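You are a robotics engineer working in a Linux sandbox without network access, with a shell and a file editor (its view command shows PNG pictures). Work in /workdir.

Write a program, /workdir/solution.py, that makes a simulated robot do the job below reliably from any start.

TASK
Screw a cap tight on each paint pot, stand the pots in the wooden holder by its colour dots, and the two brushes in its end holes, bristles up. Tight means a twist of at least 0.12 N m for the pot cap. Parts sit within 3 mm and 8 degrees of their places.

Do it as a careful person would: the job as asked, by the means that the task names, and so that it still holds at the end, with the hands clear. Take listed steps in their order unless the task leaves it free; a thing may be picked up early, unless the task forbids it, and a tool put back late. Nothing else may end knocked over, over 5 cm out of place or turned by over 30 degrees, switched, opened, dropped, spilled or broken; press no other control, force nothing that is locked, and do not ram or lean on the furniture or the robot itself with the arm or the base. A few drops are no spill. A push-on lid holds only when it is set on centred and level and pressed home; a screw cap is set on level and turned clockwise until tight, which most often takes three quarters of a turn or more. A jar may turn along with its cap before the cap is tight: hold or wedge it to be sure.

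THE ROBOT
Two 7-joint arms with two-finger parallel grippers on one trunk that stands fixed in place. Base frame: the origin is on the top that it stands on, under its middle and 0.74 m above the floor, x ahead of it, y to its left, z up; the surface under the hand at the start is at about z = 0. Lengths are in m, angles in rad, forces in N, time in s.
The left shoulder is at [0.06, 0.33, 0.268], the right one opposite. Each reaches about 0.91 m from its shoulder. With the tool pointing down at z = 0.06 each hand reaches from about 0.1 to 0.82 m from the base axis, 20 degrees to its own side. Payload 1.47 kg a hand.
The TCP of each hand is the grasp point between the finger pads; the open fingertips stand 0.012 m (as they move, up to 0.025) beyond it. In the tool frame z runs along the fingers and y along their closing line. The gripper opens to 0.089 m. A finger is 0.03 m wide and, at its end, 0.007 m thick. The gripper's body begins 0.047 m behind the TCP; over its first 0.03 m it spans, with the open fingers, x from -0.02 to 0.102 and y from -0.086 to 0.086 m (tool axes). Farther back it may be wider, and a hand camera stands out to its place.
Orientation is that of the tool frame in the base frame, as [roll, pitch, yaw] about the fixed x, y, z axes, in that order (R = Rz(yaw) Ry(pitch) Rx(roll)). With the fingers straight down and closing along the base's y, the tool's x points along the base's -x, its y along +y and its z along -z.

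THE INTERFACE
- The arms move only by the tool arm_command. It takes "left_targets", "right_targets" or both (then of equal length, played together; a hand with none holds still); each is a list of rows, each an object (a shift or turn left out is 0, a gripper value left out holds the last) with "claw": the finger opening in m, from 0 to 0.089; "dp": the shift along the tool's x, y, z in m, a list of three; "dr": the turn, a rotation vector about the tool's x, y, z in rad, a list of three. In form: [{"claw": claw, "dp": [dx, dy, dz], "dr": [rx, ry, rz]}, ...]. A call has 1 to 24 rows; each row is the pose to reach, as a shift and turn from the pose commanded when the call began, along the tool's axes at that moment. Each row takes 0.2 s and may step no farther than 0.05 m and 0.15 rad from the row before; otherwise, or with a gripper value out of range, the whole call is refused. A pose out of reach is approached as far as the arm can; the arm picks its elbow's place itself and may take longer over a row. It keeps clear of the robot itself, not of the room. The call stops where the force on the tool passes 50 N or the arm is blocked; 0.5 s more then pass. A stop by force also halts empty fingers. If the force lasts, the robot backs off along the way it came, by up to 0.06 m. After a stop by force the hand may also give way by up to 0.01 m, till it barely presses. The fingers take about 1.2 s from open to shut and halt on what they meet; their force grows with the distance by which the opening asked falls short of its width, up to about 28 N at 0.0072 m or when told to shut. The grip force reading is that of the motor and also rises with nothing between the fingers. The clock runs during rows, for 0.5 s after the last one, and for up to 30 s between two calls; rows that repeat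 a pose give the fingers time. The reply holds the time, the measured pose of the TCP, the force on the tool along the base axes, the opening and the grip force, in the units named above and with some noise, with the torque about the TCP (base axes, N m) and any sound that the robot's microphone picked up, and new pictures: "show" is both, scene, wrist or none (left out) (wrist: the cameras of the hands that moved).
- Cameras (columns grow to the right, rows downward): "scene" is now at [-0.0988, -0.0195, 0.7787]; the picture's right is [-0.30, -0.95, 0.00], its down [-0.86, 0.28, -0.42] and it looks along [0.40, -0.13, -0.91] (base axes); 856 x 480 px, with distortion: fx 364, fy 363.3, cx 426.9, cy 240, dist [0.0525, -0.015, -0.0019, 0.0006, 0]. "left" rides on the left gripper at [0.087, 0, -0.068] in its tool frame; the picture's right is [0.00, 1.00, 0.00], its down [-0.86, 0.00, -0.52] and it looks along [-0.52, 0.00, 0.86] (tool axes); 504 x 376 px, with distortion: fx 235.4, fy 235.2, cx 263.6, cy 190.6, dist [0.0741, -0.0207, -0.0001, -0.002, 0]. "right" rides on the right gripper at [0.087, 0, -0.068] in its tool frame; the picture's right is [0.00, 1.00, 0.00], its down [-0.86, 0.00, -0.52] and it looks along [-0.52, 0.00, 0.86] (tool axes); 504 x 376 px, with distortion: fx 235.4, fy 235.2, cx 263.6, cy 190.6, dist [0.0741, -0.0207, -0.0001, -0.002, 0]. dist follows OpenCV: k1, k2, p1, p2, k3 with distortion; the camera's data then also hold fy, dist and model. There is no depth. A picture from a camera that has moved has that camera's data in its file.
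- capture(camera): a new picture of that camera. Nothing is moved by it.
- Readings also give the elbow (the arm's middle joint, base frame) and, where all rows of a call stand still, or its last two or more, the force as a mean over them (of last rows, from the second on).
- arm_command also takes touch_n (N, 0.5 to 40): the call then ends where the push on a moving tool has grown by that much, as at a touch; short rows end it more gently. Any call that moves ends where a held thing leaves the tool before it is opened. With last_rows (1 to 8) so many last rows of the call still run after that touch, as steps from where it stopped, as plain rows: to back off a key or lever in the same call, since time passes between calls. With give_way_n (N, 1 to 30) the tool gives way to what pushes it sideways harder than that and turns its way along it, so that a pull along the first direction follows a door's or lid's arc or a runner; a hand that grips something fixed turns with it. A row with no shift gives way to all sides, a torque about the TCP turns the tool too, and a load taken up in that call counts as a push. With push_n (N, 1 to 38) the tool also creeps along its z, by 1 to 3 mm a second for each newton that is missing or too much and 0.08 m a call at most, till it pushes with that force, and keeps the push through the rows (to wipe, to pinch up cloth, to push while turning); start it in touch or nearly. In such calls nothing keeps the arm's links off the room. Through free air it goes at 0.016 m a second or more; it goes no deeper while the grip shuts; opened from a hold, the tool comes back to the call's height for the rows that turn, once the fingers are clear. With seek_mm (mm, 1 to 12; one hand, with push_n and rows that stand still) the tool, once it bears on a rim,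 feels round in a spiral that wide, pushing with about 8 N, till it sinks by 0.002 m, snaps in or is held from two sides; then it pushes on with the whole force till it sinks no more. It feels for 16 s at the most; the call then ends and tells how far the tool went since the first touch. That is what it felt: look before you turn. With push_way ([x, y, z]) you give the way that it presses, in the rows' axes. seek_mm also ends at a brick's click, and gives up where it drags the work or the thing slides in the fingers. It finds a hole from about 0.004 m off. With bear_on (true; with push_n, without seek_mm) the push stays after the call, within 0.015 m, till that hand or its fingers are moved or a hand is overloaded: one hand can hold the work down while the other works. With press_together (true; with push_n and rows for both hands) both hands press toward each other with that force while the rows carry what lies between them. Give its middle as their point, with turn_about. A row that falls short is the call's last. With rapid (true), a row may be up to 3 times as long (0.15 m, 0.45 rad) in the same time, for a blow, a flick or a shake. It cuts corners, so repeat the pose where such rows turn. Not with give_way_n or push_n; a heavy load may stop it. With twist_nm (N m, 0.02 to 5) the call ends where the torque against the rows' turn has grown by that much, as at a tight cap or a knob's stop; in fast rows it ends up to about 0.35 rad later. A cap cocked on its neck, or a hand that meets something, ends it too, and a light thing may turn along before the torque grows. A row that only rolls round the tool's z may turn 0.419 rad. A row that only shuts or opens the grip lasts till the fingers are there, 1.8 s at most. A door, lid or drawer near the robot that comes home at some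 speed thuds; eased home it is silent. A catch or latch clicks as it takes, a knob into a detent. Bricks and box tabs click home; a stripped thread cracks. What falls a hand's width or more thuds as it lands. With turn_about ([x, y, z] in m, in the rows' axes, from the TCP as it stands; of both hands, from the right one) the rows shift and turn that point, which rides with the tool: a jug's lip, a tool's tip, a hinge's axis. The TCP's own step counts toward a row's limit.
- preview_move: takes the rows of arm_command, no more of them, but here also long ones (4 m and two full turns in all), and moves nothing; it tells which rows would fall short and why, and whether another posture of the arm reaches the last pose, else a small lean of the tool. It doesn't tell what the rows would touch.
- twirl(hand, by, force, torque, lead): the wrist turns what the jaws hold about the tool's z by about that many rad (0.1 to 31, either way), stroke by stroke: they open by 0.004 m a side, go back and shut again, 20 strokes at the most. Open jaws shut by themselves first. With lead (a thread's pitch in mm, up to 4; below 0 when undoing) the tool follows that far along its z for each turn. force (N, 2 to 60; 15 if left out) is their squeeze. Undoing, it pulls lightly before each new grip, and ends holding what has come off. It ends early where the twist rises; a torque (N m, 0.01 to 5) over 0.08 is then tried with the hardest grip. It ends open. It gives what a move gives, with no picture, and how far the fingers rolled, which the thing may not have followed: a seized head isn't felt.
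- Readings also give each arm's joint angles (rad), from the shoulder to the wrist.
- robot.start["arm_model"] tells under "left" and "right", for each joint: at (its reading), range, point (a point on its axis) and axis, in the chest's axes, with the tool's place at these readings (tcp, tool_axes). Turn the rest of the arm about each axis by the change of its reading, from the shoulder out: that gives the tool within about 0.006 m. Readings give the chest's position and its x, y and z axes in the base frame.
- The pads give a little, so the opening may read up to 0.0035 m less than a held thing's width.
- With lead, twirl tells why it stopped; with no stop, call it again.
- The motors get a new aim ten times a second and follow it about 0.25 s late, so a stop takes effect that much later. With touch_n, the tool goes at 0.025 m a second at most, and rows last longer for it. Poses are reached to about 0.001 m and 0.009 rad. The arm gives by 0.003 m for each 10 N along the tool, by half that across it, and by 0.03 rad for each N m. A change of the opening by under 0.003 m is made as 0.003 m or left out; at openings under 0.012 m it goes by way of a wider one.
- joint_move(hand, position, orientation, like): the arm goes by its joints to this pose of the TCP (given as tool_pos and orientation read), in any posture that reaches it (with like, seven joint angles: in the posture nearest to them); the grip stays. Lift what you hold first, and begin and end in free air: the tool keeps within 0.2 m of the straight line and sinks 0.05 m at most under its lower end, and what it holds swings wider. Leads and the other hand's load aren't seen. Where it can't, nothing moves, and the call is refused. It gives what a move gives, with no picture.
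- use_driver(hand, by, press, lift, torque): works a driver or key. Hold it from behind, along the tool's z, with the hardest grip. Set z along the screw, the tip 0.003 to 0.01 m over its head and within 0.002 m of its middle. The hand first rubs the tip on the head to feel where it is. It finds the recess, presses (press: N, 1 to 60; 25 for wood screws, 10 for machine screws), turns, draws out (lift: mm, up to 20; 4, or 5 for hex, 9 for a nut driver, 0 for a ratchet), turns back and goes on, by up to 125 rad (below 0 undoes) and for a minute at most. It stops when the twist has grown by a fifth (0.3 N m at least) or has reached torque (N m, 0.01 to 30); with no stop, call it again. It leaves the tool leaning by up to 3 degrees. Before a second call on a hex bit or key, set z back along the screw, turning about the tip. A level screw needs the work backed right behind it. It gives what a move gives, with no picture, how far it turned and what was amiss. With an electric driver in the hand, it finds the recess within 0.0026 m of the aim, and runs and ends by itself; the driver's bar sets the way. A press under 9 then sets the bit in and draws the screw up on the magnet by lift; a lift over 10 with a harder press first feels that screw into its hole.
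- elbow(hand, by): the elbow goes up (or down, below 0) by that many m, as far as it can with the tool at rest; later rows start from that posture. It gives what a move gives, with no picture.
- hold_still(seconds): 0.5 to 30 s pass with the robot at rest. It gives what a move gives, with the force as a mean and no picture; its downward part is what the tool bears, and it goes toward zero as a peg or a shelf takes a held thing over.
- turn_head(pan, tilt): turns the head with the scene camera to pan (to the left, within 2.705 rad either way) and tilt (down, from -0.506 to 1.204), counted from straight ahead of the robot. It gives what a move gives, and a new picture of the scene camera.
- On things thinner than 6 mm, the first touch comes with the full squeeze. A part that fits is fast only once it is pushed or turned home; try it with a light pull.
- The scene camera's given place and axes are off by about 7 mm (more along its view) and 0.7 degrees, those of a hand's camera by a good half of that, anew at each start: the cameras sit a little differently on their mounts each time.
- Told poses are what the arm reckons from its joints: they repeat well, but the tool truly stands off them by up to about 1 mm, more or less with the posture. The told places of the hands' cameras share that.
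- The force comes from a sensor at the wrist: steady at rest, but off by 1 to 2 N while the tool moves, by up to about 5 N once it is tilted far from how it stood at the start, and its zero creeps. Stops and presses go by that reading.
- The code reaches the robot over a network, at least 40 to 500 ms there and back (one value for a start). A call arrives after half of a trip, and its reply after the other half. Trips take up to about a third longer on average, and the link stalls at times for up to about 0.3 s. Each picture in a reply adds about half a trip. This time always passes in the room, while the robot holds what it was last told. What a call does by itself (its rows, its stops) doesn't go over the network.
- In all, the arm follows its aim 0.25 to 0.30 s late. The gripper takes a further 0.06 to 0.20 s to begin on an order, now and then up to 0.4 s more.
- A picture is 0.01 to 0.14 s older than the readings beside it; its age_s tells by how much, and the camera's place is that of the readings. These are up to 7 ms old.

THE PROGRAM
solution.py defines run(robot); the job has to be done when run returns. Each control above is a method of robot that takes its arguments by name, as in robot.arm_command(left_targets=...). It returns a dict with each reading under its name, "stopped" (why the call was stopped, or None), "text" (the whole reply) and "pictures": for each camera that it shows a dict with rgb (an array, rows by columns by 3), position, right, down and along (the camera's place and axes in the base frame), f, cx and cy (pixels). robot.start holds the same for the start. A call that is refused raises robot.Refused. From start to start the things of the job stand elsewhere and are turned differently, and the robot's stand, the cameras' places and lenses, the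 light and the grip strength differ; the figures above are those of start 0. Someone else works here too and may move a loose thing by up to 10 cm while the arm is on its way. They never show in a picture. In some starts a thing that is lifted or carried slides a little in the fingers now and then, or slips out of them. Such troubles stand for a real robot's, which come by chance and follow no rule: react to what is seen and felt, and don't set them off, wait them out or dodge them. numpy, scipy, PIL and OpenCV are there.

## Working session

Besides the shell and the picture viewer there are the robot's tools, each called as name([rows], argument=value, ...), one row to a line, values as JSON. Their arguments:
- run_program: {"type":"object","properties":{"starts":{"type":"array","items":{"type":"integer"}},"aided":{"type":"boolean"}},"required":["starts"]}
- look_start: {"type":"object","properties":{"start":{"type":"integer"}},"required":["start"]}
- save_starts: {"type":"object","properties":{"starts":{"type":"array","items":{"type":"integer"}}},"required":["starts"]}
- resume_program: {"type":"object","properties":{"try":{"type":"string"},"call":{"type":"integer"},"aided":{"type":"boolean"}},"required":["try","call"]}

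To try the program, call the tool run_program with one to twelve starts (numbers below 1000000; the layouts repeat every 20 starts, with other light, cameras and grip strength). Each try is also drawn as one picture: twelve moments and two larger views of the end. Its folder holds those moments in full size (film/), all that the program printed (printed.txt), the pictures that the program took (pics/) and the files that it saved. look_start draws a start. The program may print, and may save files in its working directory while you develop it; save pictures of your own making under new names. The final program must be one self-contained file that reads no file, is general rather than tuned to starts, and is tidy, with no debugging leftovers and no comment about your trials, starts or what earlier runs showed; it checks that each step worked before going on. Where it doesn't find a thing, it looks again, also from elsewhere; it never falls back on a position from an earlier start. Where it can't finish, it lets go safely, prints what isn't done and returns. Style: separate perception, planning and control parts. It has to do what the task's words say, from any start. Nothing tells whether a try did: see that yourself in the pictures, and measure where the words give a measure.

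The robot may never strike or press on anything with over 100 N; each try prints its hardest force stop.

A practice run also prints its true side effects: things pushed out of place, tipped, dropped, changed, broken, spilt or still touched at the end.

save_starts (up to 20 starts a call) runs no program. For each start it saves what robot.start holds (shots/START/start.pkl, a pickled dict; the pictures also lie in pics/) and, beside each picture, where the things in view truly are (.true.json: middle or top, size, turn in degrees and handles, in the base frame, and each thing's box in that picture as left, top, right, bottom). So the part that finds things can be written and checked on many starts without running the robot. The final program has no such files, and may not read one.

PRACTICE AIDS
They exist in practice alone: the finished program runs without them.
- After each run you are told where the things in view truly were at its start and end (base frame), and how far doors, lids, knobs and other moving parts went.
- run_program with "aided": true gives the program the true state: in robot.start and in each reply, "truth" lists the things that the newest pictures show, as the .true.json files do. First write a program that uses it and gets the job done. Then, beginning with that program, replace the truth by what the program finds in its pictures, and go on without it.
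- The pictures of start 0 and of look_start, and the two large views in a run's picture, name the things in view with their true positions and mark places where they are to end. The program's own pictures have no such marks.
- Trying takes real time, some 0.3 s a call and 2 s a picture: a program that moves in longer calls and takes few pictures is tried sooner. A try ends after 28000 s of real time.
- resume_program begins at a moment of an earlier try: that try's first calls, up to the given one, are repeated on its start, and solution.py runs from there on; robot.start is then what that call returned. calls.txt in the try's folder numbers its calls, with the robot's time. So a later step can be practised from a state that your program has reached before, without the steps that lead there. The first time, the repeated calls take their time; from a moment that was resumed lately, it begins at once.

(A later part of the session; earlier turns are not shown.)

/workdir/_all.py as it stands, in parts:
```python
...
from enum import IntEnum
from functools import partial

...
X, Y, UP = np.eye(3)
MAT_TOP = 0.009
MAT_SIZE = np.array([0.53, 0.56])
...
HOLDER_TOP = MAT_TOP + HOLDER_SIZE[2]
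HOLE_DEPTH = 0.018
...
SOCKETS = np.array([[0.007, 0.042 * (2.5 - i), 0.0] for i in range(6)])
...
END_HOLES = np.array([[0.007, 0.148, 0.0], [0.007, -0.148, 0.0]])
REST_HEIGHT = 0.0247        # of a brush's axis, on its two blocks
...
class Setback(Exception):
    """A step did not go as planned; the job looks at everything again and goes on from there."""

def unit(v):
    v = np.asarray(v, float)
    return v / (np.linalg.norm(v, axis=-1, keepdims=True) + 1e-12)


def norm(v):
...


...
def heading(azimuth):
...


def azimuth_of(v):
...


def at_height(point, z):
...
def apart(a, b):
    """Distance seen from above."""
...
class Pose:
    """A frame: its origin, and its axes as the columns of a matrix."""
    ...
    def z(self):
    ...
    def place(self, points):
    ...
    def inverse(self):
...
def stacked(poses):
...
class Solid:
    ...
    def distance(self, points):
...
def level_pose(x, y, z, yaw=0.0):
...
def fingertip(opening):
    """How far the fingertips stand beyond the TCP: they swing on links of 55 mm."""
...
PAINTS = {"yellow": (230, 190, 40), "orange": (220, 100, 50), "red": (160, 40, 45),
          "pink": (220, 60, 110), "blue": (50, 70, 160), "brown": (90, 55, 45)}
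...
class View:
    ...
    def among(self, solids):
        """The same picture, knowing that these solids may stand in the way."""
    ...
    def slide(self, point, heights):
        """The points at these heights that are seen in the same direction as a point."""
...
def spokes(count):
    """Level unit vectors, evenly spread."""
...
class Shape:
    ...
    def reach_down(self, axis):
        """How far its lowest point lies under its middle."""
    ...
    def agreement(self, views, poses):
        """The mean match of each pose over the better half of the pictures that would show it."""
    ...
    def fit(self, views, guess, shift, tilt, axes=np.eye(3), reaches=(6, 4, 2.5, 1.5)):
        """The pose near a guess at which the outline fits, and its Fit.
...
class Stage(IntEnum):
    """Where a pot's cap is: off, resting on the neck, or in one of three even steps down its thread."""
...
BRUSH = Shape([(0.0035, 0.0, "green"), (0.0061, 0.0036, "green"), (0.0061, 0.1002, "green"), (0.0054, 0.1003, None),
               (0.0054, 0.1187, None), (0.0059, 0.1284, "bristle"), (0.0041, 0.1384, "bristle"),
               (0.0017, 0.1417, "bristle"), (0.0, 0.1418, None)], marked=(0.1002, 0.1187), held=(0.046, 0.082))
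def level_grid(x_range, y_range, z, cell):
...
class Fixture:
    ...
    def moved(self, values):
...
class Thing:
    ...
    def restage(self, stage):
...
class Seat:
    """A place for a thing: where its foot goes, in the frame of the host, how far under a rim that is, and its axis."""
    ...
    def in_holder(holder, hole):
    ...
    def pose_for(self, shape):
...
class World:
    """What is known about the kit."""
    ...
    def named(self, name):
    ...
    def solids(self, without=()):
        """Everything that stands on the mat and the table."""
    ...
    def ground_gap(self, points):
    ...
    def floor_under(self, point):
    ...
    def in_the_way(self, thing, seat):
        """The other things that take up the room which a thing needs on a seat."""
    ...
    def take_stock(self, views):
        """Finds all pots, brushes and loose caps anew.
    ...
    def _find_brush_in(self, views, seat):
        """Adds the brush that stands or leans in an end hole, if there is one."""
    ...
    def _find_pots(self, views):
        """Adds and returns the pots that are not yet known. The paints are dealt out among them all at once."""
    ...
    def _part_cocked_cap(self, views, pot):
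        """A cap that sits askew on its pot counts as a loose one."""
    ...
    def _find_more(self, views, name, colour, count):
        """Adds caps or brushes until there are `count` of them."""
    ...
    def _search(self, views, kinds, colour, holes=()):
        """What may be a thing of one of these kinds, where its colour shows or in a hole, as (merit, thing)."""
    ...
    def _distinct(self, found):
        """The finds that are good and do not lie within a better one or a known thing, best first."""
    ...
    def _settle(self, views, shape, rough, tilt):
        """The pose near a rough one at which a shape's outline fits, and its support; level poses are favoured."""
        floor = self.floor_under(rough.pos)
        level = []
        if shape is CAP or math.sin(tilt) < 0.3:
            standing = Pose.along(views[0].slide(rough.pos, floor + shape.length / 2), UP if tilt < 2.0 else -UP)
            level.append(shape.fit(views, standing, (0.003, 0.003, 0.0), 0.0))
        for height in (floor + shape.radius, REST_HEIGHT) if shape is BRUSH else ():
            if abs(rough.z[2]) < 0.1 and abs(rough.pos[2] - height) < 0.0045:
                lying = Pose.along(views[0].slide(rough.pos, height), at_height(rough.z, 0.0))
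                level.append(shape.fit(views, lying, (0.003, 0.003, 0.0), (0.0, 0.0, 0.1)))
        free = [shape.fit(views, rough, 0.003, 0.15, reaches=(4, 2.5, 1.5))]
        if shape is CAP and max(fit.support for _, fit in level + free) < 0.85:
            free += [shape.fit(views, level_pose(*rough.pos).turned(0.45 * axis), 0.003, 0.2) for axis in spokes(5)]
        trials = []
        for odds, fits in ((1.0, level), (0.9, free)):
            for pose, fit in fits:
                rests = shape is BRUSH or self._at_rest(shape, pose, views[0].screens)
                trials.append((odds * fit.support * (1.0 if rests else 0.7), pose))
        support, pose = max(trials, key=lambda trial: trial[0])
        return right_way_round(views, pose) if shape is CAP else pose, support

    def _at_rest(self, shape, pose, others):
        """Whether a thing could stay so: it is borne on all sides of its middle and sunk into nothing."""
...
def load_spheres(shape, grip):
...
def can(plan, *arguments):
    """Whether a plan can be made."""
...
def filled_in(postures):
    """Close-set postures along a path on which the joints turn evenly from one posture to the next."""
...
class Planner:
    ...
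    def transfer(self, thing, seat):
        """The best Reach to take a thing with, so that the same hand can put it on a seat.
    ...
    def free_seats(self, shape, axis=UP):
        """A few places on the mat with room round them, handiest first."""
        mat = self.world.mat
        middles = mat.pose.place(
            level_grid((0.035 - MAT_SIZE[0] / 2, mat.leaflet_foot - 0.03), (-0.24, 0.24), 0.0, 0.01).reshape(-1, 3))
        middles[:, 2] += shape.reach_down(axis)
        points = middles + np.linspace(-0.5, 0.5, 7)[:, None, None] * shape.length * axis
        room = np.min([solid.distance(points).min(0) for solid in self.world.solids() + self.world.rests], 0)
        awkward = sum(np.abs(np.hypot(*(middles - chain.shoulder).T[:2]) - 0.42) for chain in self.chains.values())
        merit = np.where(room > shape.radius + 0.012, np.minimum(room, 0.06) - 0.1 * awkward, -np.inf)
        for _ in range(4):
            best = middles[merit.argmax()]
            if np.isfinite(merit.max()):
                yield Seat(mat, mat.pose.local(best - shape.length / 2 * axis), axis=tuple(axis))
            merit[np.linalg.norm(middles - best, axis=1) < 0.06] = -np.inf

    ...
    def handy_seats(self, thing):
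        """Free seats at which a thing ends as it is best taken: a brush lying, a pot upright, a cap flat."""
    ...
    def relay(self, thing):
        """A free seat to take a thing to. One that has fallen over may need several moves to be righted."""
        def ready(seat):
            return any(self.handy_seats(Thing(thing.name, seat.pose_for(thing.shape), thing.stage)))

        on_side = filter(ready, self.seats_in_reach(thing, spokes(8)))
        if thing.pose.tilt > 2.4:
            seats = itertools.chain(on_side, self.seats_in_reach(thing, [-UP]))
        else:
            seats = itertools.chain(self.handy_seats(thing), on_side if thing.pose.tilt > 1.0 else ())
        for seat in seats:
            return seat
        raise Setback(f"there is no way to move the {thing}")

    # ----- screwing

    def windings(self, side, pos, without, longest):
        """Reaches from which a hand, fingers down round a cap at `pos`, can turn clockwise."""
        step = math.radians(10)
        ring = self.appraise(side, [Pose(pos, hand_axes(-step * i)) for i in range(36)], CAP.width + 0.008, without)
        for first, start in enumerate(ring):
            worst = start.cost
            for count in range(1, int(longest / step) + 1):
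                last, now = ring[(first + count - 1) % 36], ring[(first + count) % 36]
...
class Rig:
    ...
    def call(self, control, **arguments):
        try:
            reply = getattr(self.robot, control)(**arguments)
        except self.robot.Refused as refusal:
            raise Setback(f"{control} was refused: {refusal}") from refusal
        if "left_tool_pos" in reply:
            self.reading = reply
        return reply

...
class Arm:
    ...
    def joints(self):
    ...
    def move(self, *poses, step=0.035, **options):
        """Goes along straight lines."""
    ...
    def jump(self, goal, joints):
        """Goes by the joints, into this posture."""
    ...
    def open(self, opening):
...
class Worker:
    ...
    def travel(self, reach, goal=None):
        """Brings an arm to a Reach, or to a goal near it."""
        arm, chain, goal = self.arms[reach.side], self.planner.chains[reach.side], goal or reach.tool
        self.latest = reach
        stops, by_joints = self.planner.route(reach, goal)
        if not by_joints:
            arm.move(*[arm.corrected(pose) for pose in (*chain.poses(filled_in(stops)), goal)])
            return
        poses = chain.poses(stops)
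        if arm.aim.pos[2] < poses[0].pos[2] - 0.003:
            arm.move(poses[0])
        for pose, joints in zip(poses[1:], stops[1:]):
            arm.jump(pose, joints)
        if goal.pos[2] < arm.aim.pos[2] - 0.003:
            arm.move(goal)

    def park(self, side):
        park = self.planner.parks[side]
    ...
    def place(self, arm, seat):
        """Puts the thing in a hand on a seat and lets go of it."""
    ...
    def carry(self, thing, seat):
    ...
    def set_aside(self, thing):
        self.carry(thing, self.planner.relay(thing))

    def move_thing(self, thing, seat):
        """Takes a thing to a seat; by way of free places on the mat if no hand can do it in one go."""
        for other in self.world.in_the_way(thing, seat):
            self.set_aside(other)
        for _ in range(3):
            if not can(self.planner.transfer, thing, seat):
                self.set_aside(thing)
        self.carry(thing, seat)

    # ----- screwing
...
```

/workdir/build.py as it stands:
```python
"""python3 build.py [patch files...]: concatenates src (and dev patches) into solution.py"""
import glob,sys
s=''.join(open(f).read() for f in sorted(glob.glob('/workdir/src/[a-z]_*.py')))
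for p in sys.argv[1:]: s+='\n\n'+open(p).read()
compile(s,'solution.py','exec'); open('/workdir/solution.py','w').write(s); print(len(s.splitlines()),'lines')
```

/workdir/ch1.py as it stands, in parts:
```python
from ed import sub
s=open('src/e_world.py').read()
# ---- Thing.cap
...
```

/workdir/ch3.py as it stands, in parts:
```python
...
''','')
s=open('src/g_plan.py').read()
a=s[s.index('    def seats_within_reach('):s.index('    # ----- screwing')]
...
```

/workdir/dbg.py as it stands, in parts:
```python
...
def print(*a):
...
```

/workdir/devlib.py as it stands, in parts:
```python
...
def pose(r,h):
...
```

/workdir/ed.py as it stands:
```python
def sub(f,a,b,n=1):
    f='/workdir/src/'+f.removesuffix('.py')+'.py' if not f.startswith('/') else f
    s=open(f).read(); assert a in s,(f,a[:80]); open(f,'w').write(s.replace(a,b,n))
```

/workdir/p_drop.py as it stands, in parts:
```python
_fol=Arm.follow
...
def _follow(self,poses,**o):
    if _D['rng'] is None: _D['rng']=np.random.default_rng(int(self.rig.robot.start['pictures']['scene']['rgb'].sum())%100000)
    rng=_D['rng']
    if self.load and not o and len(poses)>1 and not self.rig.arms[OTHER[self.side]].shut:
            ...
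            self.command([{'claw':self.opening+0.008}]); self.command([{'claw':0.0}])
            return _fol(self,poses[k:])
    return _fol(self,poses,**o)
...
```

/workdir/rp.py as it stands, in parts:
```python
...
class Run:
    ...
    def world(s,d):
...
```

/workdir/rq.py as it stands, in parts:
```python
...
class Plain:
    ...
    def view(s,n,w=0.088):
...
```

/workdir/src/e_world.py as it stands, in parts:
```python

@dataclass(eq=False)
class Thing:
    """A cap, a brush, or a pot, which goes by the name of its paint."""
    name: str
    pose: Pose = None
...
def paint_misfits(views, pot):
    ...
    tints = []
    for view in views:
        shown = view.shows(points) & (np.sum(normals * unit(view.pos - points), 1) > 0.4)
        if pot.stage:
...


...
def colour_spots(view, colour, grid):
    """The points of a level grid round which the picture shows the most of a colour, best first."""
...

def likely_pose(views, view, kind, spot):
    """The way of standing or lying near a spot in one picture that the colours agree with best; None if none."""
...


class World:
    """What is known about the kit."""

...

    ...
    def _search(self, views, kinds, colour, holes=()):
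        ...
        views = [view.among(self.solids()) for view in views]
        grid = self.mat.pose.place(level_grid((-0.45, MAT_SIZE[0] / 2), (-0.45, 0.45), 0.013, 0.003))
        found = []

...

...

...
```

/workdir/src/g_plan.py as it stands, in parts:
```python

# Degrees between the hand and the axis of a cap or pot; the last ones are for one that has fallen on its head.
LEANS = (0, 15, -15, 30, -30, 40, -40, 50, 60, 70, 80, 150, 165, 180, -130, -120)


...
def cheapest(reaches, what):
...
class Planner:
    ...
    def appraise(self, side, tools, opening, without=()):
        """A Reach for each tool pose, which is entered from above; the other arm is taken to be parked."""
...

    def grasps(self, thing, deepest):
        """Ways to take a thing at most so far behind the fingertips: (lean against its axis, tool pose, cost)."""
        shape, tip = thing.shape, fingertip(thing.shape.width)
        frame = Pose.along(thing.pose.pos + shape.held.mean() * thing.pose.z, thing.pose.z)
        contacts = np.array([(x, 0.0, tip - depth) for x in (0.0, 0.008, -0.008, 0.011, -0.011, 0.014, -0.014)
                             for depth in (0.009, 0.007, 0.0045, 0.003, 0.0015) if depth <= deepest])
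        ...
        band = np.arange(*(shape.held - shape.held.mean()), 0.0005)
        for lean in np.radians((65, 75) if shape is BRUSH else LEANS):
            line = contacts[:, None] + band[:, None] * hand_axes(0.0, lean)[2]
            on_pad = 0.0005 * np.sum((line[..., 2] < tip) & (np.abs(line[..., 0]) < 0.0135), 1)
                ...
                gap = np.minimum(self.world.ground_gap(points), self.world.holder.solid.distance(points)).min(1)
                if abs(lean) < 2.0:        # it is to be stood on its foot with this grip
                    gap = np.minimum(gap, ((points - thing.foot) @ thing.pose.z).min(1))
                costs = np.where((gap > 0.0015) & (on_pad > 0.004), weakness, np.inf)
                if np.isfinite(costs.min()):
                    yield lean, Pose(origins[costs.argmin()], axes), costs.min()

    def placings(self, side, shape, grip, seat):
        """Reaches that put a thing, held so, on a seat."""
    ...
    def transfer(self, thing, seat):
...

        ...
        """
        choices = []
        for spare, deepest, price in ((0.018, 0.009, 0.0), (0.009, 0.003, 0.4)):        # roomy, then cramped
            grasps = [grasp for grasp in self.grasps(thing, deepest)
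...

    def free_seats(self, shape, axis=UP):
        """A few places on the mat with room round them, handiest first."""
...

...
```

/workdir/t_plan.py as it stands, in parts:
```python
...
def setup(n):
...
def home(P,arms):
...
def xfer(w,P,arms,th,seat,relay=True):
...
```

```bash
cd /workdir && python3 - <<'E'
from ed import sub
sub('a_base','from functools import partial','from functools import cache, partial')
s=open('src/e_world.py').read()
a=s.index('def likely_pose'); b=s.index('class World:')
new='''@cache
def rough_poses(length, tilt):
    """Centres and axes of a body at one tilt, set round the origin and headed every way."""
    if math.sin(tilt) < 0.1:
        steps = np.arange(-0.015, 0.016, 0.003)
        return stacked([Pose.along(x * X + y * Y, math.cos(tilt) * UP) for x, y in itertools.product(steps, steps)])
    return stacked([Pose.along(along * way + across * np.cross(UP, way), math.sin(tilt) * way + math.cos(tilt) * UP)
                    for way in spokes(48 if length > 0.1 else 16) for across in (-0.004, 0.0, 0.004)
                    for along in np.arange(-0.4 * length, 0.4 * length, 0.006)])


def likely_pose(views, view, kind, spot):
    """The pose near a spot in one picture that the colours agree with best; None if there is none.

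    Only a tight pot is ever carried, so only such a one may have fallen aslant or on its head.
    """
    shape, guesses = kind.shape, []
    fallen = [(45, -0.05), (135, -0.05), (180, -0.05)] if kind.stage == Stage.SCREWED else []
    for tilt, bonus in [(0, 0.05), (90, 0.0), *fallen]:
        offsets, axes = rough_poses(shape.length, math.radians(tilt))
        lowest = shape.reach_down(axes[0, :, 2])
        centres = offsets + view.slide(spot, spot[2] - SPOT_HEIGHT + lowest + 0.004)
        match = shape.match(view, centres, axes)[0]
        if match.max() > 0.45:
            best = match.argmax()
            heights = lowest + np.arange(0.0, 0.06, 0.003)
            poses = [Pose(centre, axes[best]) for centre in view.slide(centres[best], heights)]
            guesses += zip(shape.agreement(views, poses) + bonus - 0.5 * heights, poses)
    return max(guesses, key=lambda guess: guess[0])[1] if guesses else None


'''
open('src/e_world.py','w').write(s[:a]+new+s[b:])
sub('e_world','''

@dataclass(eq=False)
class Thing:''','''

SPOT_HEIGHT = 0.013         # colours are looked for this far over the mat and over the holder's top


@dataclass(eq=False)
class Thing:''')
sub('e_world','''        grid = self.mat.pose.place(level_grid((-0.45, MAT_SIZE[0] / 2), (-0.45, 0.45), 0.013, 0.003))
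''','''        grids = (self.mat.pose.place(level_grid((-0.45, MAT_SIZE[0] / 2), (-0.45, 0.45), SPOT_HEIGHT, 0.003)),
                 self.holder.pose.place(level_grid((-0.05, 0.05), (-0.18, 0.18), SPOT_HEIGHT, 0.003)))
''')
sub('e_world','''        for view in views:
            for spot in colour_spots(view, colour, grid):''','''        for grid, view in itertools.product(grids, views):
            for spot in colour_spots(view, colour, grid):''')
E
python3 build.py; for n in 460 509 712; do python3 t_s1.py 033_start413 $n pink 2>&1 | cut -c1-200 | tail -n +2| tail -12; done
```

```text
2193 lines
[4] guess [365.6   4.4  41.4] t45 agr 0.79 -> [365.    1.4  43.1] t49 0.63
[1] guess [318.6 -55.6  37.1] t0 agr 0.58 -> [305.6 -58.1  34.1] t0 0.65
[4] guess [318.7 -55.5  38.2] t0 agr 0.58 -> [304.9 -58.3  32.1] t0 0.72
[1] guess [313.7 -57.4  25.1] t0 agr 0.69 -> [306.5 -57.6  34.1] t0 0.64
[4] guess [313.2 -57.8  23.2] t0 agr 0.69 -> [304.9 -58.3  32.1] t0 0.71
[1] guess [314.3 -55.1  25.1] t0 agr 0.65 -> [306.7 -57.5  34.1] t0 0.62
[4] guess [314.2 -55.   23.2] t0 agr 0.64 -> [305.8 -57.8  32.2] t0 0.70
[1] guess [316.5 -61.3  25.1] t0 agr 0.61 -> [305.8 -58.   34.1] t0 0.65
[4] guess [316.  -56.   32.2] t0 agr 0.61 -> [304.9 -58.3  32.1] t0 0.71
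52.7 s
pink pot 4 [365.    1.4  43.1] t49
[('paint pot', [0.365, 0.0, 0.042], 50), ('pot cap', [0.365, 0.014, 0.054], 50)]
[1] guess [319.  -56.   34.1] t0 agr 0.58 -> [305.9 -58.1  34.1] t0 0.65
[4] guess [318.7 -55.9  38.2] t0 agr 0.56 -> [304.9 -58.6  32.2] t0 0.71
[1] guess [313.6 -57.8  25.1] t0 agr 0.69 -> [306.2 -57.9  34.1] t0 0.64
[4] guess [313.1 -58.2  23.2] t0 agr 0.69 -> [305.8 -58.   32.2] t0 0.69
[1] guess [314.3 -55.5  25.1] t0 agr 0.65 -> [307.1 -58.8  30.6] t3 0.54
[4] guess [314.2 -55.4  23.2] t0 agr 0.64 -> [307.8 -59.3  30.6] t6 0.60
[1] guess [316.4 -58.1  25.1] t0 agr 0.62 -> [307.4 -59.2  30.9] t5 0.54
[4] guess [316.8 -58.5  23.2] t0 agr 0.59 -> [306.  -57.8  32.2] t0 0.67
[0] guess [364.   37.6  37. ] t0 agr 0.49 -> [363.3  34.9  35.8] t24 0.32
44.4 s
pink pot 4 [363.8  40.4  49.4] t89
[('paint pot', [0.363, 0.039, 0.049], 89), ('pot cap', [0.363, 0.057, 0.05], 89)]
[4] guess [318.2 -55.5  44.1] t0 agr 0.56 -> [304.5 -58.   32.1] t0 0.68
[4] guess [315.1 -55.7  35.4] t45 agr 0.66 -> [308.7 -58.7  33.6] t12 0.50
[1] guess [313.9 -53.9  25.1] t0 agr 0.63 -> [306.2 -57.4  34.1] t0 0.63
[4] guess [313.4 -57.8  23.2] t0 agr 0.69 -> [304.7 -58.   32.1] t0 0.72
[1] guess [314.5 -55.2  25.1] t0 agr 0.64 -> [306.7 -57.5  34.1] t0 0.61
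[4] guess [314.4 -55.1  23.2] t0 agr 0.64 -> [304.8 -58.   32.1] t0 0.72
[1] guess [316.7 -57.8  25.1] t0 agr 0.61 -> [307.6 -58.9  29.9] t5 0.52
[4] guess [316.2 -56.   32.2] t0 agr 0.59 -> [304.7 -58.   32.1] t0 0.72
[0] guess [364.3  38.   37. ] t0 agr 0.48 -> [364.8  34.9  36.9] t0 0.35
41.0 s
pink pot 4 [363.   40.5  49.3] t88
[('paint pot', [0.362, 0.039, 0.049], 88), ('pot cap', [0.362, 0.056, 0.05], 88)]
```

```bash
cd /workdir && python3 - <<'E'
from ed import sub
sub('e_world','''        grids = (self.mat.pose.place(level_grid((-0.45, MAT_SIZE[0] / 2), (-0.45, 0.45), SPOT_HEIGHT, 0.003)),
                 self.holder.pose.place(level_grid((-0.05, 0.05), (-0.18, 0.18), SPOT_HEIGHT, 0.003)))
''','')
sub('e_world','''        for grid, view in itertools.product(grids, views):
''','''        for view in views:
''')
sub('e_world','''        for pot in self._find_pots(views):
            if pot.stage:
                self._part_cocked_cap(views, pot)
        for hole in END_HOLES:
            self._find_brush_in(views, Seat.in_holder(self.holder, hole))
        self._find_more(views, "brush", "green", len(END_HOLES))
        self._find_more(views, "cap", "cap", len(PAINTS) - sum(bool(thing.stage) for thing in self.things))
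''','''        grids = (self.mat.pose.place(level_grid((-0.45, MAT_SIZE[0] / 2), (-0.45, 0.45), SPOT_HEIGHT, 0.003)),
                 self.holder.pose.place(level_grid((-0.05, 0.05), (-0.18, 0.18), SPOT_HEIGHT, 0.003)))
        for grid in grids:
            for pot in self._find_pots(views, grid):
                if pot.stage:
                    self._part_cocked_cap(views, pot)
        for hole in END_HOLES:
            self._find_brush_in(views, Seat.in_holder(self.holder, hole))
        for grid in grids:
            self._find_more(views, grid, "brush", "green", len(END_HOLES))
            self._find_more(views, grid, "cap", "cap", len(PAINTS) - sum(bool(thing.stage) for thing in self.things))
''')
sub('e_world','def _find_pots(self, views):','def _find_pots(self, views, grid):')
sub('e_world','self._search(views, kinds, paint, SOCKETS)','self._search(views, grid, kinds, paint, SOCKETS)')
sub('e_world','def _find_more(self, views, name, colour, count):','def _find_more(self, views, grid, name, colour, count):')
sub('e_world','''            self.things += [thing for _, thing in self._distinct(self._search(views, [Thing(name)], colour))[:wanted]]
''','''            found = self._distinct(self._search(views, grid, [Thing(name)], colour))
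            self.things += [thing for _, thing in found[:wanted]]
''')
sub('e_world','def _search(self, views, kinds, colour, holes=()):','def _search(self, views, grid, kinds, colour, holes=()):')
sub('e_world','''        """What may be a thing of one of these kinds, where its colour shows or in a hole, as (merit, thing)."""
        views = [view.among(self.solids()) for view in views]
        found = []
''','''        """What may be of one of these kinds, where its colour shows on a grid or in a hole, as (merit, thing)."""
        views, found = [view.among(self.solids()) for view in views], []
''')
E
python3 build.py; time python3 t_all.py 033_start413 | cut -c1-260
```

```text
2195 lines
Still running in the background as job /tmp/bash_jobs.1000/3a044bde5b2e (pid 12377).
```

```bash
cat /tmp/bash_jobs.1000/3a044bde5b2e/stdout /tmp/bash_jobs.1000/3a044bde5b2e/stderr | cut -c1-250 | head -40
```

```text
2195 lines
033_start413 10 9 MISSING []
033_start413 28 9 MISSING ['cap None [364.42  50.45  38.6 ] t102 err [ 0.42  1.45 -0.4 ] 112']
34 surveys, mean 39.0 s

real	11m14.544s
user	22m9.766s
sys	0m2.498s
```

```bash
cd /workdir && cat > t_fall.py <<'E'
"""t_fall.py kind count : can the planner deal with a thing that fell near where it was taken?"""
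from t_plan import *
from multiprocessing import Pool
import io,contextlib
def scene(kind,seed):
    rng=np.random.default_rng(seed); n=int(rng.integers(20)); w,P,arms=setup(n)
    k=int(rng.integers(6)) if kind!='brush' else 6; late=kind=='brush' or (kind=='pot' and rng.random()<0.5)
    for i,paint in enumerate(PAINTS):
        if late or i<k+(kind=='pot'): w.named(paint)[0].restage(Stage.SCREWED); w.things.remove(w.named('cap')[0])
        if late and i<k: p=w.named(paint)[0]; p.pose=Seat.in_holder(w.holder,SOCKETS[i]).pose_for(p.shape)
    th=w.named(list(PAINTS)[k])[0] if kind=='pot' else w.named(kind)[int(rng.integers(len(w.named(kind))))]
    start=th.pose
    for _ in range(999):
        axis=heading(rng.uniform(0,math.tau)) if kind!='brush' or rng.random()<0.4 else heading(rng.normal()*0.5)
        if kind=='cap' and rng.random()<0.7: axis=-UP
        pos=at_height(start.pos+rng.normal(size=3)*0.03,0); pos[2]=w.floor_under(pos)+th.shape.reach_down(axis)
        th.pose=Pose.along(pos,axis); hull=th.pose.place(np.r_[th.shape.hull,load_spheres(th.shape,level_pose(0,0,0))[:,:3]*[.9,.9,1]])
        gap=min(s.distance(hull).min() for s in w.solids([th])+w.rests)
        if gap>0.0005 and w.ground_gap(hull).min()>-0.001 and pos[2]<0.04: return n,w,P,arms,th,gap
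def job(a):
    kind,seed=a; o=io.StringIO(); n,w,P,arms,th,gap=scene(kind,seed); H=w.holder.pose.pos
    head='%d L%d rel %s az%.0f t%.0f gap %.0f'%(seed,n,(th.pose.pos-H)[:2]*1e3,np.degrees(azimuth_of(th.pose.z)),np.degrees(th.pose.tilt),gap*1e3); t0=time.process_time(); res='LONG'
    with contextlib.redirect_stdout(o):
        final=Seat.in_holder(w.holder,min(END_HOLES,key=lambda h:norm(w.holder.pose.place(h)-th.pose.pos)))
        for k in range(5):
            home(P,arms)
            if can(P.transfer,th,final) if kind=='brush' else th.pose.tilt<0.7: res='ok%d'%k; break
            try: seat=P.relay(th)
            except Setback: res='NO RELAY'; break
            try: xfer(w,P,arms,th,seat,False)
            except Setback as e: res='SETBACK %s'%e; break
    if 'NOPATH' in o.getvalue(): res+=' NOPATH'
    return res,head+' %.0fs'%(time.process_time()-t0)
if __name__=='__main__':
    np.set_printoptions(precision=0,suppress=True)
    seeds=range(int(sys.argv[2])) if len(sys.argv)==3 else map(int,sys.argv[3:])
    with Pool(2) as p: R=p.map(job,[(sys.argv[1],s) for s in seeds],1)
    print(Counter(r for r,_ in R))
    for r,h in R:
        if not r.startswith('ok') or 'NOPATH' in r or len(sys.argv)>3: print(r,h)
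E
time timeout 570 python3 t_fall.py pot 40 2>&1 | tail -30
```

```text
Counter({'ok1': 25, 'NO RELAY': 8, 'ok2': 7})
NO RELAY 0 L17 rel [92. 22.] az15 t90 gap 32 7s
NO RELAY 4 L14 rel [136.  92.] az-35 t90 gap 9 7s
NO RELAY 6 L8 rel [124.  65.] az133 t90 gap 2 5s
NO RELAY 13 L17 rel [103.  88.] az-139 t90 gap 6 6s
NO RELAY 15 L18 rel [144. -50.] az7 t90 gap 1 7s
NO RELAY 23 L0 rel [120. -78.] az73 t90 gap 2 7s
NO RELAY 32 L17 rel [127.   3.] az114 t90 gap 9 6s
NO RELAY 37 L3 rel [122. -73.] az25 t90 gap 11 6s
real	1m15.642s
user	2m24.294s
sys	0m0.286s
```

```bash
cd /workdir && time timeout 570 python3 t_fall.py brush 40 2>&1 | tail -30
```

```text
Counter({'ok0': 25, 'NO RELAY': 15})
NO RELAY 1 L9 rel [ -38. -208.] az9 t90 gap 5 1s
NO RELAY 6 L8 rel [  10. -218.] az43 t90 gap 8 1s
NO RELAY 10 L15 rel [   9. -242.] az-62 t90 gap 6 1s
NO RELAY 11 L2 rel [-19. 177.] az-161 t90 gap 1 0s
NO RELAY 13 L17 rel [  23. -214.] az-7 t90 gap 2 1s
NO RELAY 14 L3 rel [ -87. -246.] az-107 t90 gap 12 1s
NO RELAY 16 L10 rel [  32. -180.] az30 t90 gap 11 1s
NO RELAY 20 L17 rel [ 11. 247.] az40 t90 gap 6 1s
NO RELAY 21 L6 rel [  52. -236.] az-51 t90 gap 7 1s
NO RELAY 22 L15 rel [-26. 206.] az5 t90 gap 4 1s
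NO RELAY 28 L13 rel [  13. -249.] az-34 t90 gap 5 2s
NO RELAY 29 L18 rel [ 18. 215.] az137 t90 gap 2 1s
NO RELAY 33 L17 rel [  2. 188.] az17 t90 gap 7 0s
NO RELAY 34 L1 rel [ 15. 254.] az74 t90 gap 4 1s
NO RELAY 38 L4 rel [  5. 243.] az-101 t90 gap 7 1s
real	0m13.411s
user	0m25.044s
sys	0m0.188s
```

```bash
cd /workdir && python3 - <<'E'
from ed import sub
sub('g_plan','''# Degrees between the hand and the axis of a cap or pot; the last ones are for one that has fallen on its head.
LEANS = (0, 15, -15, 30, -30, 40, -40, 50, 60, 70, 80, 150, 165, 180, -130, -120)
''','''# Holds on a thing: metres along its axis from its usual place, and degrees between the hand and that axis.
# The leans over 90 degrees are for a cap or pot that has fallen on its head.
HOLDS = [(0.0, lean) for lean in (0, 15, -15, 30, -30, 40, -40, 50, 60, 70, 80, 150, 165, 180, -130, -120)]
BRUSH_HOLDS = [(0.0, 65), (0.0, 75)]
# These only serve to get a fallen thing out of a corner.
SPARE_HOLDS = [(0.0, lean) for lean in (90, 100, 110, 120, 135)]
SPARE_BRUSH_HOLDS = list(itertools.product((-0.05, -0.035, -0.018, 0.0, 0.018, 0.035), (55, 75, 90, 105, 125)))
''')
sub('g_plan','''    def grasps(self, thing, deepest):
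        """Ways to take a thing at most so far behind the fingertips: (lean against its axis, tool pose, cost)."""
        shape, tip = thing.shape, fingertip(thing.shape.width)
        frame = Pose.along(thing.pose.pos + shape.held.mean() * thing.pose.z, thing.pose.z)
''','''    def grasps(self, thing, holds, deepest):
        """Ways to take a thing at most so far behind the fingertips: (hold, tool pose, cost)."""
        shape, tip = thing.shape, fingertip(thing.shape.width)
''')
sub('g_plan','''        for lean in np.radians((65, 75) if shape is BRUSH else LEANS):
''','''        for along, degrees in holds:
            lean = math.radians(degrees)
            frame = Pose.along(thing.pose.pos + (shape.held.mean() + along) * thing.pose.z, thing.pose.z)
''')
sub('g_plan','''                if abs(lean) < 2.0:        # it is to be stood on its foot with this grip
''','''                if shape is not BRUSH and abs(degrees) < 90:        # it is to be stood on its foot with this grip
''')
sub('g_plan','yield lean, Pose(origins','yield (along, degrees), Pose(origins')
s=open('src/g_plan.py').read()
a=s.index('        choices = []\n        for spare, deepest'); b=s.index('    def free_seats')
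new='''        holds, spare_holds = (BRUSH_HOLDS, SPARE_BRUSH_HOLDS) if thing.shape is BRUSH else (HOLDS, SPARE_HOLDS)
        if seat.depth and thing.shape is not BRUSH:
            holds = [(along, lean) for along, lean in holds if abs(lean) <= 15 and thing.pose.tilt < 0.1]
        choices = self._transfers(thing, seat, holds, cramped=False)
        if not any(choice.cost < 1.0 for choice in choices):
            choices += self._transfers(thing, seat, holds, cramped=True)
        if not (choices or seat.depth):
            choices = self._transfers(thing, seat, spare_holds, cramped=True)
        return cheapest(choices, f"move the {thing}")

    def _transfers(self, thing, seat, holds, cramped):
        """Reaches that take a thing by one of these holds; their costs include putting it on the seat."""
        spare, deepest, price = (0.009, 0.003, 0.4) if cramped else (0.018, 0.009, 0.0)
        grasps, choices = list(self.grasps(thing, holds, deepest)), []
        for side in self.arms if grasps else ():
            picks = self.appraise(side, [tool for _, tool, _ in grasps], thing.shape.width + spare, [thing])
            places = {}
            for (hold, tool, weakness), pick in zip(grasps, picks):
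                pick.cost += weakness + price
                if pick.cost < min((choice.cost + choice.detour for choice in choices), default=np.inf):
                    if hold not in places:
                        places[hold] = self.placings(side, thing.shape, tool.inverse() @ thing.pose, seat)
                    pick.cost += min(place.cost + 0.08 * abs(place.joints[6] - pick.joints[6])
                                     for place in places[hold])
                    choices += [pick] if np.isfinite(pick.cost) else []
        return choices

'''
open('src/g_plan.py','w').write(s[:a]+new+s[b:])
E
python3 build.py; time timeout 280 python3 t_fall.py brush 40 2>&1 | tail -30;  time timeout 280 python3 t_fall.py pot 40 2>&1 | tail -30
```

```text
2209 lines
Counter({'ok0': 25, 'ok1': 15})
Counter({'ok1': 25, 'ok2': 10, 'NO RELAY': 5})
NO RELAY 6 L8 rel [124.  65.] az133 t90 gap 2 6s
NO RELAY 13 L17 rel [103.  88.] az-139 t90 gap 6 7s
NO RELAY 23 L0 rel [120. -78.] az73 t90 gap 2 8s
NO RELAY 32 L17 rel [127.   3.] az114 t90 gap 9 8s
NO RELAY 37 L3 rel [122. -73.] az25 t90 gap 11 8s
real	0m13.602s
user	0m25.348s
sys	0m0.154s

real	1m26.220s
user	2m44.460s
sys	0m0.234s
```

```bash
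cd /workdir && python3 - <<'E'
from ed import sub
sub('e_world','Only a tight pot is ever carried, so only such a one may have fallen aslant or on its head.','A pot with its cap screwed down gets carried, so it may also have fallen aslant or on its head.')
sub('g_plan','''    # ----- screwing
''','''    def clearing(self, thing):
        """What to move next in order to shift a thing, and where to: itself, or a neighbour that hems it in."""
        with suppress(Setback):
            return thing, self.relay(thing)
        emptier = copy.copy(self)
        emptier.world = copy.copy(self.world)
        for other in sorted(self.world.things, key=lambda other: apart(other.pose.pos, thing.pose.pos))[1:5]:
            if other.stage in (None, Stage.OPEN, Stage.SCREWED):
                emptier.world.things = [kept for kept in emptier.world.things if kept is not other]
                if can(emptier.relay, thing):
                    return other, self.relay(other)
        raise Setback(f"there is no way to move the {thing}")

    # ----- screwing
''')
sub('i_work','self.carry(thing, self.planner.relay(thing))','self.carry(*self.planner.clearing(thing))')
sub('i_work','''        for other in self.world.in_the_way(thing, seat):
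            self.set_aside(other)
        for _ in range(3):
            if not can(self.planner.transfer, thing, seat):
                self.set_aside(thing)
        self.carry(thing, seat)
''','''        for _ in range(6):
            blockers = self.world.in_the_way(thing, seat)
            if not blockers and can(self.planner.transfer, thing, seat):
                return self.carry(thing, seat)
            self.set_aside(blockers[0] if blockers else thing)
        raise Setback(f"there is no way to bring the {thing} to its place")
''')
sub('j_job','''        for _ in range(4):
            if pot.pose.tilt''','''        for _ in range(5):
            if pot.pose.tilt''')
sub('/workdir/t_fall.py','try: seat=P.relay(th)','try: it,seat=P.clearing(th)')
sub('/workdir/t_fall.py','try: xfer(w,P,arms,th,seat,False)','try: xfer(w,P,arms,it,seat,False)')
E
python3 build.py; time timeout 280 python3 t_fall.py pot 0 6 13 23 32 37 2>&1 | tail; grep -h -i "refused" runs/033*/log.txt runs/03[012]*/log.txt | cut -c1-260 | head
```

```text
2222 lines
Counter({'ok2': 4, 'ok3': 1})
ok2 6 L8 rel [124.  65.] az133 t90 gap 2 11s
ok2 13 L17 rel [103.  88.] az-139 t90 gap 6 12s
ok2 23 L0 rel [120. -78.] az73 t90 gap 2 13s
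ok2 32 L17 rel [127.   3.] az114 t90 gap 9 12s
ok3 37 L3 rel [122. -73.] az25 t90 gap 11 21s
1644.9 #847  >>> setback while trying to stand a brush in the first end hole: joint_move was refused: it found no way there; nothing moved
1716.4 #884  >>> setback while trying to stand a brush in the first end hole: joint_move was refused: it found no way there; nothing moved
1319.4 #650  >>> setback while trying to lay a fallen or cocked cap flat: joint_move was refused: it found no way there; nothing moved
1403.4 #687  >>> setback while trying to lay a fallen or cocked cap flat: joint_move was refused: it found no way there; nothing moved
1484.7 #724  >>> setback while trying to lay a fallen or cocked cap flat: joint_move was refused: it found no way there; nothing moved
real	0m44.952s
user	1m8.593s
sys	0m0.176s
```

```bash
cd /workdir && time timeout 570 python3 t_fall.py cap 30 2>&1 | tail -30
```

```text
Counter({'ok2': 18, 'ok1': 8, 'SETBACK there is no way to set down the cap': 2, 'ok3': 2})
SETBACK there is no way to set down the cap 4 L14 rel [-136. -179.] az-176 t90 gap 67 9s
SETBACK there is no way to set down the cap 25 L10 rel [-113. -148.] az-180 t180 gap 21 17s
real	4m50.882s
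user	9m21.895s
sys	0m0.497s
```

```bash
cd /workdir && for f in $(grep -l "was refused" runs/033*/log.txt); do echo $f; grep -B7 "was refused" $f | cut -c1-210 | head -20; done
```

```text
runs/033_start402/log.txt
1615.7 #836  >>> stand a brush in the first end hole
1615.7 #836  travel r [ 340.1 -485.1  250. ] az0 tilt0 c0.00 o88 q[-0.5 -0.5  0.   2.5  0.   1.2 -0.5]
1629.2 #837  travel l [350.7 185.8  43.2] az-17 tilt25 c4.81 o30 q[ 0.6  0.2  0.   2.4 -0.2  1.   0.4]
1634.3 #841  track: p176 brush [362.  188.6  19.3] t96 err [-1.   1.6 -0.7] tilt 95
1641.3 #844  clasp: left 0.0116 tool [350.6 185.7  43.7]
1642.8 #846  check_load: p177 grip [17.3  0.5 20.6] z [ 55.3  -0.4 -14.9] brush [362.2 189.   59.4] t96 err [-0.8  1.  -0.6] tilt 95
1642.8 #846  travel l [384.6 138.8  74.5] az-137 tilt75 c2.76 o24 q[ 0.   0.7  0.   1.9  0.8  1.7 -2.8]
1644.9 #847  >>> setback while trying to stand a brush in the first end hole: joint_move was refused: it found no way there; nothing moved
--
1687.2 #873  >>> stand a brush in the first end hole
1687.2 #873  travel r [ 340.1 -485.1  250. ] az0 tilt0 c0.00 o88 q[-0.5 -0.5  0.   2.5  0.   1.2 -0.5]
1700.8 #874  travel l [352.3 186.6  43.2] az-16 tilt25 c5.39 o30 q[ 0.6  0.2  0.   2.4 -0.2  1.   0.4]
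1705.5 #878  track: p188 brush [363.  189.2  19.2] t96 err [-1.   1.2  0.2] tilt 95
1712.5 #881  clasp: left 0.0116 tool [352.  186.6  43.8]
1714.0 #883  check_load: p189 grip [17.4  0.7 20. ] z [ 55.4  -0.3 -14.5] brush [363.8 190.2  59.3] t96 err [-0.2  1.2  0.3] tilt 96
1714.0 #883  travel l [367.6 145.7  74.2] az-91 tilt75 c3.33 o24 q[-0.1  0.3  0.   2.6  1.4  1.3 -2.9]
1716.4 #884  >>> setback while trying to stand a brush in the first end hole: joint_move was refused: it found no way there; nothing moved
runs/033_start409/log.txt
1279.1 #640    travel r [ 339.9 -536.   250. ] az0 tilt0 c0.00 o88 q[-0.6 -0.4  0.   2.4  0.   1.2 -0.6]
1305.0 #641    travel l [258.7 -17.3  42.3] az21 tilt20 c4.06 o52 q[0.9 0.2 0.  2.4 0.5 0.7 0.8]
1308.7 #644    track: p131 cap [241.7 -23.6  26. ] t90 err [-0.3  0.4  0. ] tilt 90
1315.2 #647    clasp: left 0.0343 tool [258.1 -17.3  42.1]
1316.6 #649    SLID [-2.2  0.9  0.8] 0 deg
1316.6 #649    check_load: p132 grip [-13.1   0.9  21.9] z [ 53.8  -0.1 -19.6] cap [253.9 -18.6  65.9] t90 err [-1.1 -0.6 -1.1] tilt 85
1316.6 #649    travel l [468.5 119.3  37.4] az-105 tilt70 c2.18 o46 q[ 0.   0.7  0.   2.1  1.2  1.4 -2.7]
1319.4 #650  >>> setback while trying to lay a fallen or cocked cap flat: joint_move was refused: it found no way there; nothing moved
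--
1362.3 #676  set_aside 
1362.3 #676    travel r [ 339.9 -536.   250. ] az0 tilt0 c0.00 o88 q[-0.6 -0.4  0.   2.4  0.   1.2 -0.6]
1388.2 #677    travel l [262.2 -18.5  42.4] az21 tilt20 c4.86 o52 q[0.9 0.2 0.  2.4 0.5 0.7 0.8]
1393.3 #681    track: p143 cap [245.  -24.8  26.1] t90 err [0.  0.2 0.1] tilt 90
1400.0 #684    clasp: left 0.0341 tool [261.3 -18.6  41.9]
1401.4 #686    check_load: p144 grip [-11.1   1.   20.2] z [ 53.8  -0.  -19.6] cap [259.5 -19.2  66.5] t90 err [0.5 0.8 0.5] tilt 90
1401.4 #686    travel l [468.4 118.4  34.9] az-105 tilt70 c3.04 o46 q[ 0.   0.7  0.   2.1  1.2  1.4 -2.7]
1403.4 #687  >>> setback while trying to lay a fallen or cocked cap flat: joint_move was refused: it found no way there; nothing moved
--
1444.6 #713  set_aside 
1444.6 #713    travel r [ 339.9 -536.   250. ] az0 tilt0 c0.00 o88 q[-0.6 -0.4  0.   2.4  0.   1.2 -0.6]
```

```bash
cd /workdir && grep -n "DROP\|setback\|brush \[" runs/033_start405/log.txt | grep -A14 "DROP brush" | cut -c1-190 | head -40
```

```text
369:1122.5 #640    >>> DROP brush at [372.5 144.7 147.3]
370:1126.4 #643  >>> setback while trying to stand a brush in the first end hole: the brush slipped out of the fingers
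393:         brush [ 357.1 -260.1   24.7] t90 err [-0.9 -0.1 -0.3] tilt 90
394:         brush [344.9 258.8   6.1] t90 err [-0.1  6.8 -8.9] tilt 90
397:1157.0 #664  >>> setback while trying to stand a brush in the first end hole: there is no way to move the brush
419:         brush [ 357.2 -260.1   24.7] t90 err [-0.8 -0.1 -0.3] tilt 90
420:         brush [344.  252.9   7.3] t96 err [-1.   0.9 -7.7] tilt 90
423:1194.8 #683  >>> setback while trying to stand a brush in the first end hole: there is no way to move the brush
445:         brush [ 357.1 -260.2   24.7] t90 err [-0.9 -0.2 -0.3] tilt 90
446:         brush [346.4 251.3  15.1] t90 err [ 1.4 -0.7  0.1] tilt 90
450:1252.3 #707  track: p143 brush [345.3 252.8  15.1] t90 err [0.3 0.8 0.1] tilt 90
452:1259.5 #711  >>> DROP brush at [345.9 252.7  41.5]
453:1263.5 #714  >>> setback while trying to stand a brush in the first end hole: the brush slipped out of the fingers
476:         brush [ 357.2 -260.1   24.7] t90 err [-0.8 -0.1 -0.3] tilt 90
477:         brush [346.9 252.5  15.1] t90 err [ 1.9 -0.5  0.1] tilt 90
481:1314.6 #741  track: p153 brush [345.9 251.6  12.5] t91 err [ 0.9 -1.4 -2.5] tilt 90
484:1322.1 #746  check_load: p154 grip [20.5  0.7 19.1] z [ 55.2   0.  -15.4] brush [346.2 253.2  55.3] t90 err [ 1.2  0.2 -0.7] tilt 90
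486:1331.3 #750  check_load: p155 grip [20.5  0.7 19.1] z [ 55.2   0.  -15.4] brush [366.2 122.6 126.6] t0 err [ 0.2  0.6 -0.4] tilt 1
488:1333.5 #752  check_load: p156 grip [20.5  0.7 19.1] z [ 55.2   0.  -15.4] brush [366.2 124.1 109.2] t0 err [ 0.2  0.1 -0.8] tilt 1
494:1350.7 #760  track: p157 brush [ 357.  -259.7   24.7] t90 err [-1.   0.3 -0.3] tilt 90
496:1358.5 #765  check_load: p158 grip [ 6.9 -0.7 14.9] z [ 52.2   0.1 -23.7] brush [ 357.5 -260.6   64.9] t90 err [-1.5  0.4 -0.1] tilt 90
498:1365.5 #769  check_load: p159 grip [ 6.9 -0.7 14.9] z [ 52.2   0.1 -23.7] brush [ 363.6 -171.7  126.3] t0 err [-0.4  0.3 -0.7] tilt 0
500:1367.8 #771  check_load: p160 grip [ 6.9 -0.7 14.9] z [ 52.2   0.1 -23.7] brush [ 364.4 -172.   108.4] t0 err [ 0.4 -0.  -0.6] tilt 0
521:         brush [365.2 123.8  85.2] t1 err [ 1.2  0.8 -0.8] tilt 0
522:         brush [ 364.5 -173.    86. ] t0 err [-0.5  0.  -0. ] tilt 0
```

```bash
cd /workdir && python3 - <<'E'
from ed import sub
sub('e_world','''        for height in (floor + shape.radius, REST_HEIGHT) if shape is BRUSH else ():
            if abs(rough.z[2]) < 0.1 and abs(rough.pos[2] - height) < 0.0045:
''','''        for height in (REST_HEIGHT, *(shape.radius + np.array([0.0, MAT_TOP, HOLDER_TOP]))) if shape is BRUSH else ():
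            if abs(rough.z[2]) < 0.12 and abs(rough.pos[2] - height) < (0.012 if len(views) > 2 else 0.0045):
''')
sub('g_plan','''        else:
            seats = itertools.chain(self.handy_seats(thing), on_side if thing.pose.tilt > 1.0 else ())
''','''        elif thing.pose.tilt > 1.0:
            easiest = sorted(self.handy_seats(thing), key=lambda seat: self.transfer(thing, seat).cost)
            seats = itertools.chain(easiest, on_side)
        else:
            seats = self.handy_seats(thing)
''')
sub('a_base','''def unit(v):''','''class Refusal(Setback):
    """The robot refused a call, so nothing has moved."""


def unit(v):''')
sub('h_arm','raise Setback(f"{control} was refused','raise Refusal(f"{control} was refused')
sub('i_work','''            arm.jump(pose, joints)
        if goal''','''            try:
                arm.jump(pose, joints)
            except Refusal:
                arm.move(*chain.poses(filled_in([arm.joints, joints])))
        if goal''')
s=open('p_drop.py').read().replace("return _fol(self,poses[k:])","raise Setback('dropped')"); open('p_drop.py','w').write(s)
E
python3 build.py; python3 lint.py; (time python3 t_all.py 033_start405 | cut -c1-260) 2>&1 | tail
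```

```text
2232 lines
undefined []
unused []
attrs? []
long []
033_start405 4 9  ['brush None [344.   252.89   7.31] t96 err [-1.    0.89 -7.69] 90']
8 surveys, mean 10.9 s

real	0m47.345s
user	1m28.744s
sys	0m0.614s
```

```bash
cd /workdir && cat > t_s3.py <<'E'
from rp import *
np.set_printoptions(precision=1,suppress=True)
R=Run(sys.argv[1]); r=[r for r in R.rec if r['what']=='take_stock'][int(sys.argv[2])]
w=R.world(r['world']); V=[R.view(v) for v in r['views']]
J=World._settle
def j(self,views,shape,rough,tilt):
    p,s=J(self,views,shape,rough,tilt)
    if shape is BRUSH: print(len(views),'rough',rough.pos*1e3,'t%.0f'%np.degrees(rough.tilt),'->',p.pos*1e3,'t%.0f'%np.degrees(p.tilt),'%.2f agr %.2f'%(s,BRUSH.agreement(V,[p])[0]),[round(float(BRUSH.match(v,*stacked([p]))[1][0]),1) for v in V])
    return p,s
World._settle=j
w.take_stock(V); print(r['n'])
E
python3 t_s3.py 033_start405 4; python3 t_s2.py 033_start405 683 345 252 15
```

```text
7 rough [ 359.2 -262.8   22. ] t93 -> [ 357.2 -260.1   24.7] t90 0.75 agr 0.95 [0.7, 0.0, 0.0, 0.7, 0.9, 0.8, 1.0, 0.9, 1.0]
6 rough [342.5 251.2   9.9] t98 -> [344.  252.9   7.3] t96 0.40 agr 0.93 [0.7, 0.9, 0.6, 0.5, 0.7, 0.3, 0.0, 0.2, 1.0]
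683
```

```bash
cd /workdir && python3 - <<'E'
from ed import sub
sub('e_world','''            if abs(rough.z[2]) < 0.12 and abs(rough.pos[2] - height) < (0.012 if len(views) > 2 else 0.0045):
''','''            if abs(rough.z[2]) < 0.1 * doubt and abs(rough.pos[2] - height) < 0.0045 * doubt:
''')
sub('e_world','''        floor = self.floor_under(rough.pos)
        level = []
''','''        floor, level = self.floor_under(rough.pos), []
        doubt = 2.5 if len(views) > 2 else 1.0        # several pictures can tell one height from another
''')
sub('e_world','''                rests = shape is BRUSH or self._at_rest(shape, pose, views[0].screens)
                trials.append((odds * fit.support * (1.0 if rests else 0.7), pose))
''','''                trials.append((odds * fit.support * (1.0 if self._at_rest(shape, pose, views[0].screens) else 0.7), pose))
''')
sub('e_world','''        if pose.tilt < 1e-3 and self.floor_under(pose.pos) == HOLDER_TOP - HOLE_DEPTH:
            return True
        hull = pose.place(shape.hull)
''','''        if pose.tilt < 1e-3 and self.floor_under(pose.pos) == HOLDER_TOP - HOLE_DEPTH:
            return True
        hull = pose.place(shape.hull)
        if shape is BRUSH:        # it may lie on its blocks, which are not known exactly
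            return bool(self.ground_gap(hull).min() > -0.003)
''')
sub('e_world','''                trials.append((odds * fit.support * (1.0 if self._at_rest(shape, pose, views[0].screens) else 0.7), pose))
''','''                rests = self._at_rest(shape, pose, views[0].screens)
                trials.append((odds * fit.support * (1.0 if rests else 0.7), pose))
''')
E
python3 build.py; python3 t_s3.py 033_start405 4; python3 t_s3.py 033_start405 3; (time python3 t_all.py 033_start404 033_start402 | cut -c1-260) 2>&1 | tail
```

```text
2234 lines
7 rough [ 359.2 -262.8   22. ] t93 -> [ 357.2 -260.1   24.7] t90 0.75 agr 0.95 [0.7, 0.0, 0.0, 0.7, 0.9, 0.8, 1.0, 0.9, 1.0]
6 rough [342.5 251.2   9.9] t98 -> [345.8 251.1  15.1] t90 0.48 agr 0.93 [0.7, 0.9, 0.6, 0.5, 0.6, 0.3, 0.0, 0.2, 1.0]
683
7 rough [ 358.8 -262.7   22.1] t93 -> [ 357.1 -260.1   24.7] t90 0.74 agr 0.94 [0.7, 0.0, 0.0, 0.7, 0.9, 0.8, 1.0, 0.9, 1.0]
6 rough [344.7 261.1   7.3] t88 -> [345.7 251.5  15.1] t90 0.49 agr 0.92 [0.7, 0.9, 0.6, 0.5, 0.7, 0.3, 0.0, 0.2, 1.0]
664
19 surveys, mean 10.9 s

real	1m48.272s
user	3m29.978s
sys	0m1.011s
```

```bash
cd /workdir && (python3 t_plan.py 0 3 15 | sed 's/ [0-9.]*s$//' > o1.txt) ; mv src src_new && cp -r src_bak8 src && python3 build.py && (python3 t_plan.py 0 3 15 | sed 's/ [0-9.]*s$//' > o2.txt); rm -r src && mv src_new src && python3 build.py && diff o1.txt o2.txt | head; wc -l o1.txt; cp -r src src_bak9; python3 build.py dbg.py p_drop.py
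```

```text
2180 lines
2234 lines
73 o1.txt
2348 lines
```

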